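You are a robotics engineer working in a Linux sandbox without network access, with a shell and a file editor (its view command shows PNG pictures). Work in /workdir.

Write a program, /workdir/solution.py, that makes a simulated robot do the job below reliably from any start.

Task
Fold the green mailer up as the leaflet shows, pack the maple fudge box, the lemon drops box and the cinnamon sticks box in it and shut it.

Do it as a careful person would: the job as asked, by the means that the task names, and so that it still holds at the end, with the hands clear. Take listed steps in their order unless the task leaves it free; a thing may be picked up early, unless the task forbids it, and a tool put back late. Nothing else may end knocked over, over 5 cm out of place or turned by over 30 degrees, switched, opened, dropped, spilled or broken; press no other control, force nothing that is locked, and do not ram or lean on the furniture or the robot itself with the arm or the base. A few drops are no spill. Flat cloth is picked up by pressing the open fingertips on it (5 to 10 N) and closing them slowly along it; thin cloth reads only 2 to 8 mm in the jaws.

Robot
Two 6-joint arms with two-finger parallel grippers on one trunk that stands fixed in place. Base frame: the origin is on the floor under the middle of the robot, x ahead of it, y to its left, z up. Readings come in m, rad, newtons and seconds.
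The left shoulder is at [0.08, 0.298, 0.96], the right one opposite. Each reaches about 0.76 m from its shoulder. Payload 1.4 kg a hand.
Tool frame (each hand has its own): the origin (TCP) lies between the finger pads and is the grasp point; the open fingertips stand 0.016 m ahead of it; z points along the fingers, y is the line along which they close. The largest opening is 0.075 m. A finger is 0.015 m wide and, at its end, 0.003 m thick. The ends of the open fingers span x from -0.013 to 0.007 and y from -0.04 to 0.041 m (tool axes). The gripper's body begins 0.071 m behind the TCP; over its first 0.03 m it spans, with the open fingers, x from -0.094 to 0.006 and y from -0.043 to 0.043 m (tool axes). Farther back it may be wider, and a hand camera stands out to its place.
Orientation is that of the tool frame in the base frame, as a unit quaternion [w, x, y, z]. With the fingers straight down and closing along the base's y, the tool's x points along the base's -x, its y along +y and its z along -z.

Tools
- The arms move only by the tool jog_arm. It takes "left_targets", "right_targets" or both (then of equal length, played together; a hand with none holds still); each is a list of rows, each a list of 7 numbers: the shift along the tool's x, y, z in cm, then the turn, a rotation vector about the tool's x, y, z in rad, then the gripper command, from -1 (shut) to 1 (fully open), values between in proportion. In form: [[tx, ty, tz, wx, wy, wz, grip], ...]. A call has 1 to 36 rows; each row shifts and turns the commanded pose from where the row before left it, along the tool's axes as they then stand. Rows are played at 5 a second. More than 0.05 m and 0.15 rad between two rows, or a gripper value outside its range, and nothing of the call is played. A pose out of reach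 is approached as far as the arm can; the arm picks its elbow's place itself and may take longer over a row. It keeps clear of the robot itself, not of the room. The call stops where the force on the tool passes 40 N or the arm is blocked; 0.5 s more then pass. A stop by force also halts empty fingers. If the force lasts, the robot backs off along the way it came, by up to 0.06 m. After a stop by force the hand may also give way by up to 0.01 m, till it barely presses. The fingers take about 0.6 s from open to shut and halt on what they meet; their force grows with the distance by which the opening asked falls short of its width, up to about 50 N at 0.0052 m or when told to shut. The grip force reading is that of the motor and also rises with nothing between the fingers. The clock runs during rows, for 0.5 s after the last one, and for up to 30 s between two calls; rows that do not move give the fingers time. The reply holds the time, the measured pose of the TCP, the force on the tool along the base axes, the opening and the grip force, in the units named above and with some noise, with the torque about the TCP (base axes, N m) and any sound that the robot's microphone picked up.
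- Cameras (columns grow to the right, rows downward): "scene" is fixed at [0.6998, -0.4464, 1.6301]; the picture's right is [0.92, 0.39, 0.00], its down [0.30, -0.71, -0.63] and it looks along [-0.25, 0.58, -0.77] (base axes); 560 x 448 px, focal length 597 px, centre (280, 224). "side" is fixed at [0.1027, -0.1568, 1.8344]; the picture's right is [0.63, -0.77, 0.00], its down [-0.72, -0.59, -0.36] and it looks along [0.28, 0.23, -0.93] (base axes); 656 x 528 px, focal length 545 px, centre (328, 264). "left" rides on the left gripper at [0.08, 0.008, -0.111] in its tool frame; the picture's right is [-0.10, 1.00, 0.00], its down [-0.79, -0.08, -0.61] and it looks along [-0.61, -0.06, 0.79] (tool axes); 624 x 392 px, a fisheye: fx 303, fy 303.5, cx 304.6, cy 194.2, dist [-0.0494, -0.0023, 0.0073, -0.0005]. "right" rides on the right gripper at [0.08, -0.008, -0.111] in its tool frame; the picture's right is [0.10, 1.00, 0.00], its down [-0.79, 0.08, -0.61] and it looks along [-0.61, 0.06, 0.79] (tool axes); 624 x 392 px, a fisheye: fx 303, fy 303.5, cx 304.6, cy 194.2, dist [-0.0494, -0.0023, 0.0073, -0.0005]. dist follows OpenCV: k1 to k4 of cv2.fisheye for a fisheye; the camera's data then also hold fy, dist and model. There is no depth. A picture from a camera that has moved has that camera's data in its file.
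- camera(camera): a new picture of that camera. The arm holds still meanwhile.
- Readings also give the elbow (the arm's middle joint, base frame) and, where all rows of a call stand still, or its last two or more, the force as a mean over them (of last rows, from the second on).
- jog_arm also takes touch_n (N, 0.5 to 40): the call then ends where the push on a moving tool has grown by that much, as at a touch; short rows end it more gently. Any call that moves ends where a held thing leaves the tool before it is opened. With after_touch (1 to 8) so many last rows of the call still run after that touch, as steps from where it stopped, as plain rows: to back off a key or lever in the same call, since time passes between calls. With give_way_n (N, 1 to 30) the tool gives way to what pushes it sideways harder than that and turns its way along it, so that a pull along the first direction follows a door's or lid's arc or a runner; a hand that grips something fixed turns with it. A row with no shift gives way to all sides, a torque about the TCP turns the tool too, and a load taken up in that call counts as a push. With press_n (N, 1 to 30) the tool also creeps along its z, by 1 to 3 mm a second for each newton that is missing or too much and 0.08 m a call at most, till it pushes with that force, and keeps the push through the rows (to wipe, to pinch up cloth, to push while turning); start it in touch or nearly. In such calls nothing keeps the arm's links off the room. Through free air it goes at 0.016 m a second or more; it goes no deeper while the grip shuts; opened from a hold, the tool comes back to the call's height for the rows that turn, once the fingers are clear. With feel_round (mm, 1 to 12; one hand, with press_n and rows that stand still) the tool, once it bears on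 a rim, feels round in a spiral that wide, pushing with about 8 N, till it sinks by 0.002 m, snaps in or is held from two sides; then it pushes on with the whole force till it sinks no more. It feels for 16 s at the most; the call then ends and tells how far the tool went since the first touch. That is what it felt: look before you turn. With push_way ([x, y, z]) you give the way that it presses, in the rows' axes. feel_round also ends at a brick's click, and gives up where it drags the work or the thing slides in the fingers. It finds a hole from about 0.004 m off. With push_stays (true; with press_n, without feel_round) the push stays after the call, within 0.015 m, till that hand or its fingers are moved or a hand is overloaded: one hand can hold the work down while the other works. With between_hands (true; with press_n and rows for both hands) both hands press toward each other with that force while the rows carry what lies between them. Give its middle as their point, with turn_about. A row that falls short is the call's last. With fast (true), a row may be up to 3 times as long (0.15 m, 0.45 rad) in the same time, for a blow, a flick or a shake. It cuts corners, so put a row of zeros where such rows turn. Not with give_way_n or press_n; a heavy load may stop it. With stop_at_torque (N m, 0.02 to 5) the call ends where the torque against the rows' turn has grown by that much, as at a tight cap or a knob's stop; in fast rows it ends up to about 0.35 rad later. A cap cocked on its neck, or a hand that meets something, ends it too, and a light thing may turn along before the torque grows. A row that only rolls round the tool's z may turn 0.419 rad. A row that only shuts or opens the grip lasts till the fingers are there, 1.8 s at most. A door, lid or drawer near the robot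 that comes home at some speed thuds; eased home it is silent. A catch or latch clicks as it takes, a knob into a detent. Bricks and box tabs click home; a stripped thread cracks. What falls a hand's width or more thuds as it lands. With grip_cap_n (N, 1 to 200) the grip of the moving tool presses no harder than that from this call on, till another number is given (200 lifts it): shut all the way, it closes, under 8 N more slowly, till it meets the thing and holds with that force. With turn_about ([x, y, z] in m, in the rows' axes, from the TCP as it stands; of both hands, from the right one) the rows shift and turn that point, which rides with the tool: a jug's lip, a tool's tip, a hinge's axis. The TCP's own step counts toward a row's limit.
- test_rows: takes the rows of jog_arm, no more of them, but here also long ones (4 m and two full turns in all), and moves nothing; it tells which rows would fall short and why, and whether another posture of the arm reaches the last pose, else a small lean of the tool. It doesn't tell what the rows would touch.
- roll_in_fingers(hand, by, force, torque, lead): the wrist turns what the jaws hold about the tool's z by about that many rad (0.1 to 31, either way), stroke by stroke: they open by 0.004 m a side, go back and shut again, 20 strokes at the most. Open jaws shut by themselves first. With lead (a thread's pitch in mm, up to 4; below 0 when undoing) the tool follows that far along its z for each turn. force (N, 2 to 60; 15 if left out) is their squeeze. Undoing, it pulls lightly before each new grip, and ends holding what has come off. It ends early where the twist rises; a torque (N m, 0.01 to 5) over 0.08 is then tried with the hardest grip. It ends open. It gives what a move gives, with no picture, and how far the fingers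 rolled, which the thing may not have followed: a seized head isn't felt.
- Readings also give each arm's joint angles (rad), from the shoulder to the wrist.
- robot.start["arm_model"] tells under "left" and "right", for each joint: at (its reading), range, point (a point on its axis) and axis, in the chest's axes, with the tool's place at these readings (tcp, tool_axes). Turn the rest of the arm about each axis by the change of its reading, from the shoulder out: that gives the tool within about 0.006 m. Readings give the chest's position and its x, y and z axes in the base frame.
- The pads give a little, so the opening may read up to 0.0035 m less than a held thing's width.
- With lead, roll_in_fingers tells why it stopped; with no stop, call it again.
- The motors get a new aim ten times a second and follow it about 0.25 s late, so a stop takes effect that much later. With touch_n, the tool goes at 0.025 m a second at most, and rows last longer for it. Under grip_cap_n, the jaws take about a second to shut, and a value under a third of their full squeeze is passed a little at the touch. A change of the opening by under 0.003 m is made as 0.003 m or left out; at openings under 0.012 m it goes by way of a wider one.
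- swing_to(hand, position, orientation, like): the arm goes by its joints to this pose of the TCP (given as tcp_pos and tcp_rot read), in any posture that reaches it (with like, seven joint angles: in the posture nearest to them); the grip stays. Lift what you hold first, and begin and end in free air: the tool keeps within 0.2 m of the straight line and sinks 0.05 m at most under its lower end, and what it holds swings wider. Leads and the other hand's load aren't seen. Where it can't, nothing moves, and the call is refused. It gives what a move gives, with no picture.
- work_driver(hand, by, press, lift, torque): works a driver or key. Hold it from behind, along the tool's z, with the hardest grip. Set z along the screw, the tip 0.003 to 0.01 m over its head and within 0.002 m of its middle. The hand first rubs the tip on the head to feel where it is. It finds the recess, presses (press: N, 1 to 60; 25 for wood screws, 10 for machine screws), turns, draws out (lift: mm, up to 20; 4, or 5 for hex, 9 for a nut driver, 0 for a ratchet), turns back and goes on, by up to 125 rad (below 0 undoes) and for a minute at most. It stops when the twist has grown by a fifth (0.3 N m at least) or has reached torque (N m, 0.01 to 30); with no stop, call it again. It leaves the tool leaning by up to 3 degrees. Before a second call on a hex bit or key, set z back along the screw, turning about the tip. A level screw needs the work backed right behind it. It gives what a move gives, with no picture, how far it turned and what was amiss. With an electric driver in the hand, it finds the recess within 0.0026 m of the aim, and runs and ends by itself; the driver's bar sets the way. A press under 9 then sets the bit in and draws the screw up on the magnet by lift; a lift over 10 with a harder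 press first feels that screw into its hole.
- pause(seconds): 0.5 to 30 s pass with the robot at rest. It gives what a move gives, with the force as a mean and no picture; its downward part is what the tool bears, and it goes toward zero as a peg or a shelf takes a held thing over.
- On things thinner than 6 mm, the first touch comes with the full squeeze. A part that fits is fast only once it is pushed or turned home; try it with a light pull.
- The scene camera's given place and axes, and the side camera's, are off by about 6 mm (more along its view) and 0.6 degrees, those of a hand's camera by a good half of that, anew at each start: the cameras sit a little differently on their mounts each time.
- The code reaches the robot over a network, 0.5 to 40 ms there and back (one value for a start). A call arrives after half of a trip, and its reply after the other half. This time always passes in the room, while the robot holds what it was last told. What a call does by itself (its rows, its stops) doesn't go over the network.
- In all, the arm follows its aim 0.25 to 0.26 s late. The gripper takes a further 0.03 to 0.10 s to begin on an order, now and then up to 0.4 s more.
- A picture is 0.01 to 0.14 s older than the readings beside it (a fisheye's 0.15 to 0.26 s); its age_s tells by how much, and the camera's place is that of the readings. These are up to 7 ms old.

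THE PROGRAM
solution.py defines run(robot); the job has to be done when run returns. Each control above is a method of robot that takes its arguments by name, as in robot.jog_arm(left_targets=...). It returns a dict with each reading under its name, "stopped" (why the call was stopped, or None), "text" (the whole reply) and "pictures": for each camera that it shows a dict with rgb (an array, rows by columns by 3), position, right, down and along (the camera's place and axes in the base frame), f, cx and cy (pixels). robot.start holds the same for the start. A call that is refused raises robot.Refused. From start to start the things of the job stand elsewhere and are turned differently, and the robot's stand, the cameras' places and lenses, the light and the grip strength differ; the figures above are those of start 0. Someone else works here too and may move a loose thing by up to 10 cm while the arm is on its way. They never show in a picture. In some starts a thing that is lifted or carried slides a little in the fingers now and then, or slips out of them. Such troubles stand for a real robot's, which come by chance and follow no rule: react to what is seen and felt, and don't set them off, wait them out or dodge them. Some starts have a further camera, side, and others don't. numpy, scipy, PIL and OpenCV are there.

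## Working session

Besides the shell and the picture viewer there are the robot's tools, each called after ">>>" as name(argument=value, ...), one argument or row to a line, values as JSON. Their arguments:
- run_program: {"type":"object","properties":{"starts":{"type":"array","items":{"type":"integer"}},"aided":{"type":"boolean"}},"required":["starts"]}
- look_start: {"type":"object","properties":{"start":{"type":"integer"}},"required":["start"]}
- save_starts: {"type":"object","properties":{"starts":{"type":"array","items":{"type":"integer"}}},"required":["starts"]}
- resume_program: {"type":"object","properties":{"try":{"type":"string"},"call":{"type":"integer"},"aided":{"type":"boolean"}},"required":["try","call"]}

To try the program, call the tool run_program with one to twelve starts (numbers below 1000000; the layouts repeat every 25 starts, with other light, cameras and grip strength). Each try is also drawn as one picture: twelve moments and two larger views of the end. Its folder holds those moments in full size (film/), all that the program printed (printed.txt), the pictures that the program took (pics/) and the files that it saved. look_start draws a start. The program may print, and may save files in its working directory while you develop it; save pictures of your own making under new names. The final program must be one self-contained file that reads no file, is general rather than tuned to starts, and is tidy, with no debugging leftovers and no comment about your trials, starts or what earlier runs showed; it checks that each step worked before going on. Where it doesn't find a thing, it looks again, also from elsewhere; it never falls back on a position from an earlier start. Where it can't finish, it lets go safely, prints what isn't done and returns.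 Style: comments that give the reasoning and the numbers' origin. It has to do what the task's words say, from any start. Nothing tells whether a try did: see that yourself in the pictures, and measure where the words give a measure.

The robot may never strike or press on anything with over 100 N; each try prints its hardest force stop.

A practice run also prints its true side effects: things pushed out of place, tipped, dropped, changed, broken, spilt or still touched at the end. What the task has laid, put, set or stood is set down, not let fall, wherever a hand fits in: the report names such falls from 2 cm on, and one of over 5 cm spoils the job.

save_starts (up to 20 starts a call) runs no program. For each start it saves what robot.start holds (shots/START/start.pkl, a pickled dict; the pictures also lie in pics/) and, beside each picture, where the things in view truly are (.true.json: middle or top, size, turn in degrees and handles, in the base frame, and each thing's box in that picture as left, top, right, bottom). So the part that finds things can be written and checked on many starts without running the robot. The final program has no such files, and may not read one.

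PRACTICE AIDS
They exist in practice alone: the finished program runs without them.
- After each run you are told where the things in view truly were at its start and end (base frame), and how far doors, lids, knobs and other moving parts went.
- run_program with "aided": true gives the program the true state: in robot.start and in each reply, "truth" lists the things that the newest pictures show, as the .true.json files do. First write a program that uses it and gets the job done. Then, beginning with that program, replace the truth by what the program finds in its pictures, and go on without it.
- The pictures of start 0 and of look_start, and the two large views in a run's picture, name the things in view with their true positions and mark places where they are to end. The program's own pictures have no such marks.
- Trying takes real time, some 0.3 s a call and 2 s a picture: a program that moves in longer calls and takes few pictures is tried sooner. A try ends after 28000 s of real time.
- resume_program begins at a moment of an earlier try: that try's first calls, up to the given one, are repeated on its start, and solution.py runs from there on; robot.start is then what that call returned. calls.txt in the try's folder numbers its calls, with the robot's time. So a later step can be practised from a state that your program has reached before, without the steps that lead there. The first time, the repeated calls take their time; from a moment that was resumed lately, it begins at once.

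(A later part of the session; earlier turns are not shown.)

```bash
cd /workdir; ls; wc -l src/*.py
```

```text
cam.py
feas.py
lib.py
mk.sh
old
pics
runs
sheet.py
shots
solution.py
src
src_old1
start0
t1.py
tt.py
v
  102 src/a_arm.py
  133 src/b_move.py
   41 src/c_shape.py
  110 src/d_mailer.py
  109 src/dbg.py
   15 src/e12.py
   12 src/e13.py
   12 src/e14.py
   19 src/e15.py
  277 src/e_plan.py
  302 src/f_see.py
  201 src/g_act.py
  132 src/h_jobs.py
 1465 total
```

```bash
cd /workdir; cat src/a_arm.py src/b_move.py
```

```text
import itertools
import time

import cv2
import numpy as np
from scipy.ndimage import gaussian_filter, map_coordinates
from scipy.spatial.distance import cdist
from scipy.spatial.transform import Rotation

X, Y, Z = np.eye(3)
HANDS = ('left', 'right')
DEG = np.pi / 180


class Failed(Exception):
    """A step that could not be done."""


def turn(v):
    return cv2.Rodrigues(np.asarray(v, float))[0]


def turn_of(R):
    return Rotation.from_matrix(R).as_rotvec()


def unit(v):
    v = np.asarray(v, float)
    return v / np.linalg.norm(v, axis=-1, keepdims=True)


def dot(a, b):
    return (a * b).sum(-1)


def other(hand):
    return 'left' if hand == 'right' else 'right'


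# ---------------------------------------------------------------- the arms
# Link lengths (m) and joint ranges (rad) are those of robot.start["arm_model"].
# Joints here: azimuth, shoulder, elbow, wrist pitch, wrist lean, roll.
BASE = {'left': np.array([0.06, 0.3, 0.96]), 'right': np.array([0.06, -0.3, 0.96])}
SHOULDER, UPPER, FORE, BEND, WRIST = 0.02, 0.264, 0.2522, 0.24, 0.074
TCP_OFF = np.array([0.044, 0, 0.1663])
Q_LOW = np.array([-2.58, -1.535, 0.30, -1.535, -1.535, -2.059])
Q_HIGH = np.array([2.58, 2.059, 3.054, 1.535, 1.535, 2.059])


def forward(hand, q):
    """TCP, tool axes, and each joint's place and axis, for any stack of joint vectors."""
    q = np.asarray(q, float)
    az, sh, el, pitch, lean, roll = (q[..., i, None] for i in range(6))
    out = np.cos(az) * X + np.sin(az) * Y
    across = np.cos(az) * Y - np.sin(az) * X

    def link(a):
        return np.sin(a) * out + np.cos(a) * Z
    p0 = BASE[hand] + 0 * out
    p1 = p0 + SHOULDER * out
    p2 = p1 + UPPER * link(sh)
    p3 = p2 + FORE * link(sh + el - BEND)
    d, hinge = link(sh + el + pitch), link(sh + el + pitch - np.pi / 2)
    p4 = p3 + WRIST * d
    z = np.cos(lean) * d + np.sin(lean) * across
    x = np.sin(roll) * np.cross(z, hinge) - np.cos(roll) * hinge
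    R = np.stack([x, np.cross(z, x), z], -1)
    return (p4 + R @ TCP_OFF, R, np.stack([p0, p1, p2, p3, p4, p4], -2),
            np.stack([Z + 0 * out, across, across, across, hinge, -z], -2))


def inverse(hand, p, R):
    """Joint vectors for tool poses; out of reach, the elbow falls below its range."""
    x, z = R[..., 0], R[..., 2]
    w = p - R @ TCP_OFF - BASE[hand]
    az = np.arctan2(w[..., 1], w[..., 0])
    out = np.stack([np.cos(az), np.sin(az), 0 * az], -1)
    lean = np.arcsin(np.clip(dot(z, np.cross(Z, out)), -1, 1))
    total = np.arctan2(dot(z, out), z[..., 2]) % (2 * np.pi)
    hinge = np.sin(total)[..., None] * Z - np.cos(total)[..., None] * out
    roll = np.arctan2(dot(x, np.cross(z, hinge)), -dot(x, hinge))
    r = dot(w, out) - WRIST * np.sin(total) - SHOULDER
    h = w[..., 2] - WRIST * np.cos(total)
    bend = np.arccos(np.clip((r * r + h * h - UPPER ** 2 - FORE ** 2) / (2 * UPPER * FORE), -1, 1))
    sh = np.arctan2(r, h) - np.arctan2(FORE * np.sin(bend), UPPER + FORE * np.cos(bend))
    return np.stack([az, sh, bend + BEND, total - sh - bend - BEND, lean, roll], -1)


def jacobian(hand, q):
    p, _, at, axes = forward(hand, q)
    return np.vstack([np.cross(axes, p - at).T, axes.T])


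def joint_room(q):
    return np.minimum(q - Q_LOW, Q_HIGH - q).min(-1)


def tool_axes(along, close):
    """Tool orientation with the fingers along one direction, closing nearest to another."""
    z = unit(along)
    y = unit(close - dot(z, close)[..., None] * z)
    return np.stack([np.cross(y, z), y, z], -1)


# ------------------------------------------------------------------ motion
# Each joint stops short of its aim by a dead band (friction over stiffness), so the
# aim is led by that much in the way the joint moves. A wanted push F is asked for as
# the joint deflection J'F / stiffness, which presses without dragging the tip along.
DEAD_BAND = np.array([7.5, 4, 9.6, 11.5, 12, 11.4]) / 1000    # measured by moving to and fro; it grows
DEAD_BAND_RISE = np.array([0, 53, 20, 66, 200, 0]) / 1000    # by this for each metre of the hand's lever on a joint
PLAY = np.array([2, 0, 0, 6, 6, 9]) / 1000    # a link trails its motor by this much more
SAG = np.array([0, 0.002, 0.005, 0, 0, 0])
STIFFNESS = np.array([80, 80, 80, 10, 10, 10.])
TRIM = np.array([3, 4, 3, 1.8, 1.5, 1.0]) / STIFFNESS    # torques for about 8 N at the fingertips
FULL_OPEN = 0.075
NO_FORCE = np.zeros(6)    # force, and torque about the TCP


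def between(a, b, step, angle, least=1):
    """Poses after a, up to b, along the straight line."""
    w = turn_of(a[1].T @ b[1])
    n = int(max(least, np.ceil(np.linalg.norm(b[0] - a[0]) / step), np.ceil(np.linalg.norm(w) / angle)))
    return [(a[0] + (b[0] - a[0]) * k / n, a[1] @ turn(w * k / n)) for k in range(1, n + 1)]


class Arm:
    """What one arm was last told, and what it was meant to do by that."""

    def __init__(self, hand, reading):
        self.hand, self.opening = hand, FULL_OPEN
        self.lost = False    # a row fell short, so the robot's commanded pose may not be the one sent
        self.error = np.zeros(6)    # true joint angles less those read
        self.read(reading)
        self.restart()

    def read(self, reading):
        w, x, y, z = reading[self.hand + '_tcp_rot']
        self.pose_read = (np.array(reading[self.hand + '_tcp_pos']), Rotation.from_quat([x, y, z, w]).as_matrix())
        self.q_read = inverse(self.hand, *self.pose_read)
        self.width = reading[self.hand + '_grip_width']
        self.load = np.array(reading[self.hand + '_contact_force'])

    def restart(self):
        """At the start and after a stop, the robot counts rows from where the tool stands."""
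        self.sent, self.aim = self.pose_read, self.q_read
        self.lead, self.trim, self.force = np.zeros(6), np.zeros(6), NO_FORCE
        self.wanted = self.pose()

    def slack(self):
        return PLAY * self.lead

    def joints(self):
        return self.q_read + self.error - self.slack()

    def pose(self):
        return forward(self.hand, self.joints())[:2]

    def correct(self, gain=0.8, most=1.0):
        """Adds what the joints fell short by to their aim: called often, this stiffens the arm up to a limit."""
        miss = inverse(self.hand, *self.wanted) - self.joints()
        miss[np.abs(miss) < [0.001, 0.001, 0.0015, 0.003, 0.003, 0.006]] = 0    # under 0.5 mm at the fingertips
        self.trim = np.clip(self.trim + gain * miss, -most * TRIM, most * TRIM)
        self.lead += 0.5 * np.abs(np.sign(miss)) * (np.sign(miss) - self.lead)    # half the way only, so as not to overshoot

    def rows(self, p, R, opening, force):
        """The jog rows that bring the tool to a true pose, pushing with a force."""
        q = inverse(self.hand, p, R) - self.error
        aim = q + jacobian(self.hand, q).T @ force / STIFFNESS
        _, axes, at, about = forward(self.hand, q)
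        band = DEAD_BAND + DEAD_BAND_RISE * np.abs(np.cross(about, at[4] + 0.04 * axes[:, 2] - at)[:, 2])
        self.lead = np.clip(self.lead + 3 * (aim - self.aim) / band, -1, 1)
        self.aim, self.wanted, self.opening, self.force = aim, (p, R), opening, force
        goal = forward(self.hand, np.clip(aim + self.trim + band * self.lead + self.slack() - SAG, Q_LOW, Q_HIGH))[:2]
        rows = []
        for p1, R1 in between(self.sent, goal, 0.049, 0.149):
            p0, R0 = self.sent
            rows.append([*(100 * R0.T @ (p1 - p0)).tolist(), *turn_of(R0.T @ R1).tolist(),
                         float(np.clip(2 * opening / FULL_OPEN - 1, -1, 1))])
            self.sent = p1, R1
        return rows

    def line(self, p=None, R=None, opening=None, force=NO_FORCE, step=0.03, least=1, start=None):
        """Waypoints along a straight line, with the force changing evenly."""
        p0, R0, open0, f0 = start or (*self.wanted, self.opening, self.force)
        poses = between((p0, R0), (p0 if p is None else p, R0 if R is None else R), step, 0.1, least)
        return [(*pose, open0 if opening is None else opening, f0 + (force - f0) * (k + 1) / len(poses))
                for k, pose in enumerate(poses)]


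class Body:
    def __init__(self, robot):
        self.robot, self.reply = robot, robot.start
        self.arms = {hand: Arm(hand, robot.start) for hand in HANDS}

    def play(self, paths, **options):
        """Plays waypoints of one or both hands; the shorter list waits at its end."""
        n = max(map(len, paths.values()))
        rows = {hand: [] for hand in paths}
        for k in range(n):
            new = {hand: self.arms[hand].rows(*path[min(k, len(path) - 1)]) for hand, path in paths.items()}
            for hand, r in new.items():
                rows[hand] += r + [[0.0] * 6 + r[-1][6:]] * (max(map(len, new.values())) - len(r))
        for k in range(0, max(map(len, rows.values())), 36):
            self.reply = self.robot.jog_arm(**{hand + '_targets': r[k:k + 36] for hand, r in rows.items()}, **options)
            for arm in self.arms.values():
                arm.read(self.reply)
            for hand in paths:
                self.arms[hand].lost |= any(key.startswith(hand + ' hand out of reach') for key in self.reply)
                for key in self.reply:
                    if key.startswith(hand + ' hand out of reach'): print(key[:10], key[58:], self.reply[key])
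            if self.reply['stopped']:
                print('Stopped:', self.reply['stopped'])
                for hand in paths:
                    self.arms[hand].restart()
                return False
        return True

    def recover(self, hand):
        """Makes the commanded pose a known one again, by swinging to where the tool is."""
        arm = self.arms[hand]
        try:
            self.reply = self.robot.swing_to(hand=hand, position=self.reply[hand + '_tcp_pos'], orientation=self.reply[hand + '_tcp_rot'],
                                             like=self.reply[hand + '_joint angles'])
        except self.robot.Refused as e:
            print('refused', e)
            return
        arm.restart()
        arm.read(self.reply)
        arm.lost = False

    def move(self, hand, p=None, R=None, opening=None, force=NO_FORCE, step=0.03, least=1, **options):
        return self.play({hand: self.arms[hand].line(p, R, opening, np.asarray(force, float), step, least)}, **options)

    def picture(self, camera):
        return self.robot.camera(camera=camera)['pictures'][camera]
```

```bash
cd /workdir; cat src/c_shape.py src/d_mailer.py src/e_plan.py
```

```text
# ------------------------------------------------------- the robot's shape
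# Measured on pictures that one hand took of the other (mm, tool axes). A finger is a
# fin: at each depth behind its tip it has a thickness and reaches that far to -x.
TIP = 0.016
FIN = np.array([[0, 2.5, -5], [5, 4, -9], [10, 5, -13], [20, 8, -23], [30, 11, -33], [40, 14, -43],
                [50, 17.5, -54], [60, 21, -70], [70, 25, -94], [85, 25, -94]])
FINGER = np.array([[x, y, 16 - depth] for depth, thick, back in FIN
                   for x in np.linspace(6, back, 2 + int(depth // 18)) for y in (0, thick)]) / 1000
FINGER_EDGES = np.array([[x, y, 16 - depth] for depth in np.arange(0, 70, 2.5)
                         for x in (6, np.interp(depth, FIN[:, 0], FIN[:, 2]))
                         for y in (0, np.interp(depth, FIN[:, 0], FIN[:, 1]))]) / 1000
HAND_BALLS = np.array([[x, y, -84, 16] for x in (-8, -44, -80) for y in (-30, 0, 30)]
                      + [[-44, 0, z, 32] for z in (-115, -145, -175, -200)] + [[-78, 0, -118, 22]]
                      + [[15, 0, -100, 9], [35, 0, -103, 9], [55, 0, -105, 9], [84, 0, -114, 21]]) / 1000


def finger_points(p, R, opening):
    both = np.vstack([(FINGER + opening / 2 * Y) * [1, side, 1] for side in (1, -1)])
    return p[..., None, :] + both @ np.swapaxes(R, -1, -2)


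def arm_balls(hand, q):
    """Balls that cover the hand's body, the wrist motors and the two long links."""
    p, R, at, axes = forward(hand, q)
    shoulder, elbow, wrist, roll = (at[..., i, :] for i in range(1, 5))
    across, hinge = axes[..., 3, :], axes[..., 4, :]
    balls = [(roll + 0.045 * hinge, 0.034), (roll + 0.072 * hinge, 0.036), (wrist + 0.05 * hinge, 0.036),
             (wrist + 0.012 * across, 0.038), (wrist - 0.012 * across, 0.038)]
    balls += [(elbow + k * (wrist - elbow), r) for k, r in ((0, 0.05), (0.2, 0.055), (0.4, 0.045), (0.6, 0.04), (0.8, 0.038))]
    balls += [(shoulder + k * (elbow - shoulder), 0.042) for k in (0.4, 0.7)]
    centres = np.concatenate([p[..., None, :] + HAND_BALLS[:, :3] @ np.swapaxes(R, -1, -2),
                              np.stack([c for c, _ in balls], -2)], -2)
    return centres, np.r_[HAND_BALLS[:, 3], [r for _, r in balls]]


def box_gap(points, low, high):
    """Signed distance from points to a box along the axes."""
    d = np.maximum(low - points, points - high)
    return np.linalg.norm(np.maximum(d, 0), axis=-1) + np.minimum(d.max(-1), 0)


# -------------------------------------------------------------- the mailer
# The blank's cut, measured on hand-camera pictures (mm; x to its right, y to its lid).
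# Each panel: its parent, a point of its crease, the way it points, and its outline.
TABLE, CARD = 0.75, 0.003
SIDES = {'L': -1, 'R': 1}


def cut_blank():
    def both(half):
        return half + [(-x, y) for x, y in half[::-1]]
    ear = [(90, 59), (140, 59), (143, 62), (143, 109.5), (118, 123.7), (90, 125)]
    wing = [(82, 128.5), (99.3, 134.1), (113.5, 142.8), (129.3, 157.7), (144.4, 177), (144.4, 209.6), (82, 231.8)]
    cut = {'floor': (None, (0, 0), (0, 1), both([(93.3, -56.6), (93.3, 56.6)])),
           'front': ('floor', (0, -56.6), (0, -1), both([(90, -127.5), (90, -56.6)])),
           'back': ('floor', (0, 56.6), (0, 1), both([(90, 56.6), (90, 127.4)])),
           'lid': ('back', (0, 127.4), (0, 1), both([(82, 127.4), (82, 237)])),
           'tuck': ('lid', (0, 237), (0, 1), both([(77.7, 237), (77.7, 279), (74.5, 291), (65.7, 299.9), (53.7, 303.1)]))}
    for side, s in SIDES.items():
        for name, parent, at, outline in (
                ('front ear', 'front', 90, [(x, -y) for x, y in ear]), ('back ear', 'back', 90, ear),
                ('wing', 'lid', 82, wing),
                ('outer', 'floor', 93.3, [(93.3, -58.2), (164.3, -58.2), (164.3, 58.2), (93.3, 58.2)]),
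                ('top', 'outer ' + side, 164.3, [(164.3, -54), (171, -54), (171, 54), (164.3, 54)]),
                ('inner', 'top ' + side, 171, [(171, -54), (240.7, -51), (240.7, 51), (171, 54)])):
            cut[f'{name} {side}'] = (parent, (s * at, 0), (s, 0), [(s * x, y) for x, y in outline])
    return cut


class Panel:
    def __init__(self, parent, crease, way, outline):
        self.parent, self.crease, self.way = parent, np.r_[crease, 0] / 1000, np.r_[way, 0.0]
        self.axis = np.cross(self.way, Z)
        self.corners = np.c_[outline, np.zeros(len(outline))] / 1000
        self.edges = np.roll(self.corners, -1, 0) - self.corners
        self.middle = self.corners.mean(0)
        normals = unit(np.cross(self.edges, Z))
        self.normals = normals * np.sign(dot(normals, self.corners - self.middle))[:, None]
        self.limits = dot(self.normals, self.corners)
        self.rim = np.vstack([a + e * np.arange(0, 1, 1 / np.ceil(np.linalg.norm(e) / 0.008))[:, None]
                              for a, e in zip(self.corners, self.edges)])

    def outside(self, flat):
        return (flat @ self.normals.T - self.limits).max(-1)


PANELS = {name: Panel(*v) for name, v in cut_blank().items()}
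CREASES = list(PANELS)[1:]
INDEX = {name: 6 + k for k, name in enumerate(CREASES)}


class Mailer:
    """Its state: the floor's shift and turn (x, y, z, tilt, tilt, yaw) and each crease's angle."""

    def __init__(self, state):
        self.state = np.array(state, float)
        self.yaw, self.place = self.state[5], self.state[[0, 1, 5]]
        self.axes = turn(self.yaw * Z)
        self.origin = np.r_[self.state[:2], TABLE]
        self.frames = {'floor': (turn([*self.state[3:5], 0]) @ self.axes, self.origin + (self.state[2] + CARD / 2) * Z)}
        for name in CREASES:
            panel = PANELS[name]
            R, t = self.frames[panel.parent]
            folded = R @ turn(panel.axis * self.state[INDEX[name]])
            self.frames[name] = folded, t + (R - folded) @ panel.crease

    def angle(self, name):
        return self.state[INDEX[name]] / DEG

    def bent(self, angles):
        state = self.state.copy()
        for name, angle in angles.items():
            state[INDEX[name]] = angle * DEG
        return Mailer(state)

    def placed(self, place=(0, 0, 0)):
        """The same shape, level on the table at another x, y and yaw; at zero, in its own frame."""
        return Mailer([*place[:2], 0, 0, 0, place[2], *self.state[6:]])

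    def at(self, x, y, z):
        """A point given in mm from the floor's middle, z from the table."""
        return self.origin + self.axes @ [x, y, z] / 1000

    def on(self, name, x, y, z=0):
        """A point of a panel, given in mm as on the flat blank, z from the card's middle."""
        R, t = self.frames[name]
        return t + R @ [x, y, z] / 1000

    def way(self, name):
        return self.frames[name][0] @ PANELS[name].way

    def face(self, name):
        """The normal of the panel's inner face, which is up on the flat blank."""
        return self.frames[name][0][:, 2]

    def hinge(self, name):
        return self.frames[name][0] @ PANELS[name].axis

    def gap(self, points, names):
        gap = np.full(points.shape[:-1], 1.0)
        for name in names:
            R, t = self.frames[name]
            flat = (points - t) @ R
            a, b = PANELS[name].outside(flat), np.abs(flat[..., 2]) - CARD / 2
            gap = np.minimum(gap, np.hypot(np.maximum(a, 0), np.maximum(b, 0)) + np.minimum(np.maximum(a, b), 0))
        return gap

    def rims(self, names=PANELS):
        return np.vstack([PANELS[name].rim @ self.frames[name][0].T + self.frames[name][1] for name in names])


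# ---------------------------------------------------------------- planning
# The trunk's plate, the two arm mounts and the mast; test_rows refuses poses within
# about 0.02 m of them.
TRUNK = [((-0.1, -0.42, 0.81), (0.148, 0.42, 0.85)), ((0.01, 0.255, 0.85), (0.105, 0.345, 1.0)),
         ((0.01, -0.345, 0.85), (0.105, -0.255, 1.0)), ((-0.1, -0.05, 0.85), (0.04, 0.05, 1.8))]
ROOMY = 0.012    # more spare room than this is no better


def finger_gap(local, opening):
    """Distance from points in tool axes to the nearer finger, below zero inside it."""
    depth = TIP - local[..., 2]
    out = np.abs(local[..., 1]) - opening / 2
    thick, back = (np.interp(depth, FIN[:, 0] / 1000, FIN[:, k] / 1000) for k in (1, 2))
    return np.max([-depth, depth - 0.085, local[..., 0] - 0.006, 0.72 * (back - local[..., 0]), -out, 0.95 * (out - thick)], 0)


def hand_room(p, R, opening, mailer, touch=()):
    """Spare room (m) between tool poses and the mailer or the table; what is meant to be touched counts as roomy."""
    centres, tips = p[:, None] + HAND_BALLS[:, :3] @ np.swapaxes(R, -1, -2), finger_points(p, R, opening)
    spare = [(centres[..., 2] - HAND_BALLS[:, 3]).min(-1) - TABLE - 0.004,
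             tips[..., 2].min(-1) - TABLE + 0.014 * ('table' in touch)]
    if mailer is not None:
        spare.append((mailer.gap(centres, PANELS) - HAND_BALLS[:, 3]).min(-1) - 0.002)
        for names, grace in (([n for n in PANELS if n not in touch], 0), ([n for n in PANELS if n in touch], 0.014)):
            if names:
                rims = mailer.rims(names)
                rims = rims[np.all((rims > tips.min((0, 1)) - 0.02) & (rims < tips.max((0, 1)) + 0.02), 1)]
                spare.append(mailer.gap(tips, names).min(-1) + grace)
                spare.append(finger_gap((rims - p[:, None]) @ R, opening).min(-1, initial=1) + grace)
    return np.min(spare, 0)


class Room:
    """Everything but the mailer that an arm has to keep clear of."""

    def __init__(self):
        self.blocks = {}    # things on the table: origin, axes, low corner, high corner
        self.edge = None    # a point on the table's front edge, and the way onto the table

    def gap(self, points, guard=0.0):
        gaps = [box_gap(points, np.array(low), np.array(high)) - guard for low, high in TRUNK]
        gaps += [box_gap((points - origin) @ axes, low, high) for origin, axes, low, high in self.blocks.values()]
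        return np.min(gaps, 0)

    def inland(self, points):
        """How far points lie from the table's front edge."""
        return (points - self.edge[0]) @ self.edge[1]

    def fits(self, mailer, places):
        """Spare room (m) of the mailer at each place: off everything else, its floor on the table."""
        own = mailer.placed()
        rims, floor = (to_room(places[:, None], own.rims(names)[::3]) for names in (PANELS, ['floor']))
        return np.minimum(self.gap(rims).min(-1) - 0.008, self.inland(floor).min(-1))

    def clearance(self, hand, q, opening, rest=None, mailer=None, place=np.zeros(3), guard=0.018):
        """Spare room (m) of each joint vector. The mailer counts for the links only: hand_room has the hand."""
        p, R, _, _ = forward(hand, q)
        centres, radii = arm_balls(hand, q)
        tips = finger_points(p, R, opening)
        points, size = np.concatenate([centres, tips], -2), np.r_[radii + 0.004, np.zeros(tips.shape[-2])]
        gap = self.gap(points, guard) - size
        gap[..., len(radii) - 2:len(radii)] = 1    # the upper arm stands on its mount
        spare = [0.12 * (joint_room(q) - 0.03), (centres[..., 2] - radii).min(-1) - TABLE - 0.004, gap.min(-1)]
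        if rest is not None:
            apart = cdist(points.reshape(-1, 3), rest[0]) - rest[1]
            spare.append((apart.min(-1).reshape(gap.shape) - size).min(-1) - 0.018)
        if mailer is not None:
            links = slice(len(HAND_BALLS), None)
            local = (centres[:, links] - (place * [1, 1, 0])[..., None, :]) @ axes_of(place)
            spare.append((mailer.gap(local, PANELS) - radii[links]).min(-1) - 0.006)
        return np.min(spare, 0)


def arm_bulk(hand, q, opening):
    """An arm as an obstacle for the other one."""
    centres, radii = arm_balls(hand, q)
    p, R, _, _ = forward(hand, q)
    fins = np.array([[x, s * (opening * 500 + y), z] for s in (1, -1)
                     for x, y, z in ((-2, 2, 8), (-6, 4, -10), (-8, 6, -30), (-30, 6, -30), (-8, 10, -55), (-45, 10, -55), (-80, 10, -60))])
    return np.vstack([centres, p + fins @ R.T / 1000]), np.r_[radii, [0.008, 0.012, 0.015, 0.015, 0.018, 0.018, 0.018] * 2]


def spread(along, most, rolls=24, step=10):
    """Tool orientations whose fingers point within so many degrees of a direction."""
    first = tool_axes(along, np.cross(along, [0.6, 0.48, 0.64]))
    out = []
    for lean in np.arange(0, most + 1, step) * DEG:
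        for way in np.linspace(0, 2 * np.pi, max(1, round(2 * np.pi * np.sin(lean) / (step * DEG))), endpoint=False):
            out.append(first @ turn(lean * np.array([np.cos(way), np.sin(way), 0])))
    spins = np.array([turn(2 * np.pi * k / rolls * Z) for k in range(rolls)])
    return (np.array(out)[:, None] @ spins).reshape(-1, 3, 3)


def family(close, leans, tilts, along=-Z):
    """Orientations that close along a direction, either way round: leant about it, then tilted toward it."""
    side = unit(np.cross(close, along))
    return np.array([turn(side * tilt * DEG) @ turn(close * lean * DEG) @ tool_axes(along, way * close)
                     for way in (1, -1) for lean in leans for tilt in tilts])


def axes_of(place):
    c, s = np.cos(place[..., 2, None]), np.sin(place[..., 2, None])
    return np.stack([c * X + s * Y, c * Y - s * X, Z + 0 * c], -1)


def to_room(place, p, R=None):
    """From the frame of something that stands at x, y and yaw to the base frame."""
    place = np.asarray(place, float)
    axes = axes_of(place)
    p = (axes @ p[..., None])[..., 0] + place * [1, 1, 0]
    return p if R is None else (p, axes @ R)


class Step:
    """One waypoint of a stroke: where a point of the tool is to be, for an orientation yet to be chosen.

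    A tool point's y counts in half openings, so that it rides on a finger. With against, the
    fingers stand back from the point as far as their shape needs to just touch that panel.
    """

    def __init__(self, point, opening, mailer, touch=(), against=None, swing=np.eye(3),
                 force=0 * Z, torque=0 * Z, shut=False, back=0.0):
        self.point, self.opening, self.mailer, self.touch, self.against = point, opening, mailer, touch, against
        self.swing, self.force, self.torque, self.shut, self.back = swing, force, torque, shut, back

    def but(self, **changes):
        return Step(**{**vars(self), **changes})

    def pose(self, R, tip):
        R = self.swing @ R
        p = self.point - (R @ (tip * [1, self.opening / 2, 1])[..., None])[..., 0]
        if self.against is None:
            return p - self.back * R[..., 2], R
        panel, (axes, origin) = PANELS[self.against], self.mailer.frames[self.against]
        away = unit(np.maximum(-axes[:, 2], [-1, -1, 0]) + 1e-6 * self.mailer.way(self.against))
        walls, limits = np.vstack([panel.normals, -Z]), np.r_[panel.limits, CARD / 2]
        rate, shift = walls @ (away @ axes) + 1e-9, 0
        for side in (1, -1) if self.opening < 0.01 else (tip[..., 1, None, None],):
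            points = p[..., None, :] + (FINGER_EDGES + self.opening / 2 * Y) * (X + side * Y + Z) @ np.swapaxes(R, -1, -2)
            ends = (limits - (points - origin) @ axes @ walls.T) / rate
            leave, enter = ends[..., rate > 0].min(-1), ends[..., rate < 0].max(-1, initial=-1)
            shift = np.maximum(shift, np.where(enter < leave, leave, 0).max(-1))
        return p + shift[..., None] * away - self.back * R[..., 2], R


class Job:
    """A stroke in the mailer's own frame, with those hand orientations that fit the mailer's shape."""

    def __init__(self, steps, options, tips, cost=0, tip_first=()):
        tips, cost = np.broadcast_to(tips, (len(options), 3)), cost + np.zeros(len(options))
        for step in tip_first:    # here the fingertip itself should push, not the finger's side
            p, R = step.pose(options, tips)
            cost = cost + 0.5 * np.linalg.norm(p + (R @ (tips * [1, step.opening / 2, 1])[..., None])[..., 0] - step.point, axis=1)
        alive, spare = np.flatnonzero(cost < 0.012), np.full(len(options), ROOMY)
        for step in steps[::-1]:
            if len(alive):
                spare[alive] = np.minimum(spare[alive], hand_room(*step.pose(options[alive], tips[alive]), step.opening, step.mailer, step.touch))
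                alive = alive[spare[alive] > 0]
        self.steps, self.options, self.tips, self.cost, self.spare = steps, options[alive], tips[alive], cost[alive], spare[alive]
        self.poses = [step.pose(self.options, self.tips) for step in steps]

    def swept(self):
        """Points 0.02 m apart on the way of the card's moving edges."""
        rims = np.array([step.mailer.rims() for step in self.steps])
        rims = rims[:, np.linalg.norm(rims - rims[0], axis=2).max(0) > 0.01]
        points = np.linspace(rims[:-1], rims[1:], 4).reshape(-1, 3)
        return points[np.unique(np.round(points / 0.02), axis=0, return_index=True)[1]]

    def rank(self, room, hand, places, rest=None):
        """For each place of the mailer and each orientation: the spare room less the cost, or -1 where it does not fit."""
        shape = places.shape[:-1] + self.spare.shape
        at, k = (index.ravel() for index in np.indices((places.size // 3, len(self.spare))))
        places, spare, score = places.reshape(-1, 3)[at], self.spare[k], np.full(len(k), -1.0)
        alive = np.arange(len(k))
        for thorough, (step, (p, R)) in itertools.product((False, True), list(zip(self.steps, self.poses))):
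            if len(alive):
                q = inverse(hand, *to_room(places[alive], p[k[alive]], R[k[alive]]))
                left = 0.12 * (joint_room(q) - 0.03)
                if thorough:    # a push is asked for as a pose beyond the true one, and the trunk's guard goes by that
                    left = room.clearance(hand, q, step.opening, rest, step.mailer, places[alive], 0.033 if step.force.any() else 0.02)
                if step.force.any():    # fingers press only where the table is
                    for side in (-0.5, 0.5):
                        tip = p[k[alive]] + R[k[alive]] @ [0, side * step.opening, TIP]
                        left = np.minimum(left, room.inland(to_room(places[alive], tip)) - 0.008)
                spare[alive] = np.minimum(spare[alive], left)
                alive = alive[spare[alive] > 0]
        score[alive] = spare[alive] - self.cost[k[alive]]
        return score.reshape(shape)


class Stroke:
    """A job, with the hand and the orientation chosen for it."""

    def __init__(self, job, hand, k, score, place):
        self.job, self.hand, self.score, self.place = job, hand, score, place
        self.steps, self.R, self.tip = job.steps, job.options[k], job.tips[k]
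        self.shift = np.zeros(3)    # corrects for where the arm was found to be

    def pose(self, step):
        return to_room(self.place, *step.pose(self.R, self.tip))

    def joints(self, step):
        return inverse(self.hand, *self.pose(step))

    def bulk(self):
        """What the other arm has to keep clear of meanwhile."""
        card = to_room(self.place, self.job.swept())
        parts = [arm_bulk(self.hand, self.joints(step), step.opening) for step in self.steps] + [(card, np.zeros(len(card)))]
        return np.vstack([centres for centres, _ in parts]), np.concatenate([radii for _, radii in parts])


def best_strokes(room, jobs, hand, place, rest=None, count=1):
    found = []
    for job in jobs:
        score = job.rank(room, hand, place, rest)
        found += [Stroke(job, hand, k, score[k], place) for k in np.argsort(-score)[:count] if score[k] > -1]
    return sorted(found, key=lambda stroke: -stroke.score)[:count]


def best_pair(room, jobs, holds, place, hands=HANDS, tries=4):
    """The best stroke for a working hand and, if holds are given, for the hand that holds the mailer meanwhile."""
    best = (-1, None, None)
    for hand in hands:
        for work in best_strokes(room, jobs, hand, place, None, tries if holds else 1):
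            if work.score <= best[0]:
                break
            for hold in best_strokes(room, holds, other(hand), place, work.bulk()) if holds else [None]:
                score = min(work.score, hold.score if hold else 1)
                if score > best[0]:
                    best = score, work, hold
    return best


PARK = {'left': np.array([0.9, -0.25, 1.65, 1.3, 0, 0]), 'right': np.array([-0.9, -0.25, 1.65, 1.3, 0, 0])}


def route(room, hand, start, goal, opening, mailer, rest):
    """A way between two postures through free air, as joint vectors; by other postures where the straight one is blocked."""
    def leg(a, b, step=0.05):
        n = max(1, int(np.ceil(np.abs((b - a) * [1.2, 1.2, 1, 0.8, 0.8, 0.6]).max() / step)))
        return a + (b - a) * np.arange(1, n + 1)[:, None] / n

    def spare(q):
        return np.minimum(room.clearance(hand, q, opening, rest, mailer), hand_room(*forward(hand, q)[:2], opening, mailer))
    ends = spare(np.array([start, goal]))

    def clear(a, b):
        q = leg(a, b, 0.03)
        # near its two ends a way may be as tight as they are
        need = np.minimum(0.018, np.min([e - 0.003 + 0.04 * np.abs(q - x).max(1) for e, x in zip(ends, (start, goal))], 0))
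        return np.all(spare(q[::5]) > need[::5]) and np.all(spare(q) > need)
    if clear(start, goal):
        return leg(start, goal, 0.075)
    rng = np.random.default_rng(0)
    trees = [{(): start}, {(): goal}]
    for k in range(1500):
        grow, meet = trees[k % 2], trees[1 - k % 2]
        base = start + (goal - start) * rng.uniform(-0.1, 1.1)
        lift = np.array([0, -1, -0.1, 0.5, 0, 0]) * rng.uniform(0, 0.9)
        q = np.clip(base + lift + rng.normal(0, min(0.5, 0.12 + k / 500), 6), Q_LOW + 0.2, Q_HIGH - 0.2)
        key = min(grow, key=lambda n: np.abs(grow[n] - q).sum())
        q = grow[key] + (q - grow[key]) * min(1, rng.uniform(0.3, 1.5) / np.abs(q - grow[key]).max())
        if not clear(grow[key], q):
            continue
        key += (k,)
        grow[key] = q
        near = min(meet, key=lambda n: np.abs(meet[n] - q).sum())
        if clear(q, meet[near]):
            way = [grow[key[:i]] for i in range(len(key) + 1)] + [meet[near[:i]] for i in range(len(near), -1, -1)]
            way, short = way[::-1] if k % 2 else way, [start]
            while len(way) > 1:
                way = way[next(i for i in range(len(way) - 1, 0, -1) if i == 1 or clear(way[0], way[i])):]
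                short.append(way[0])
            return np.vstack([leg(a, b, 0.075) for a, b in zip(short, short[1:])])
    raise Failed(f'no free way for the {hand} arm')
```

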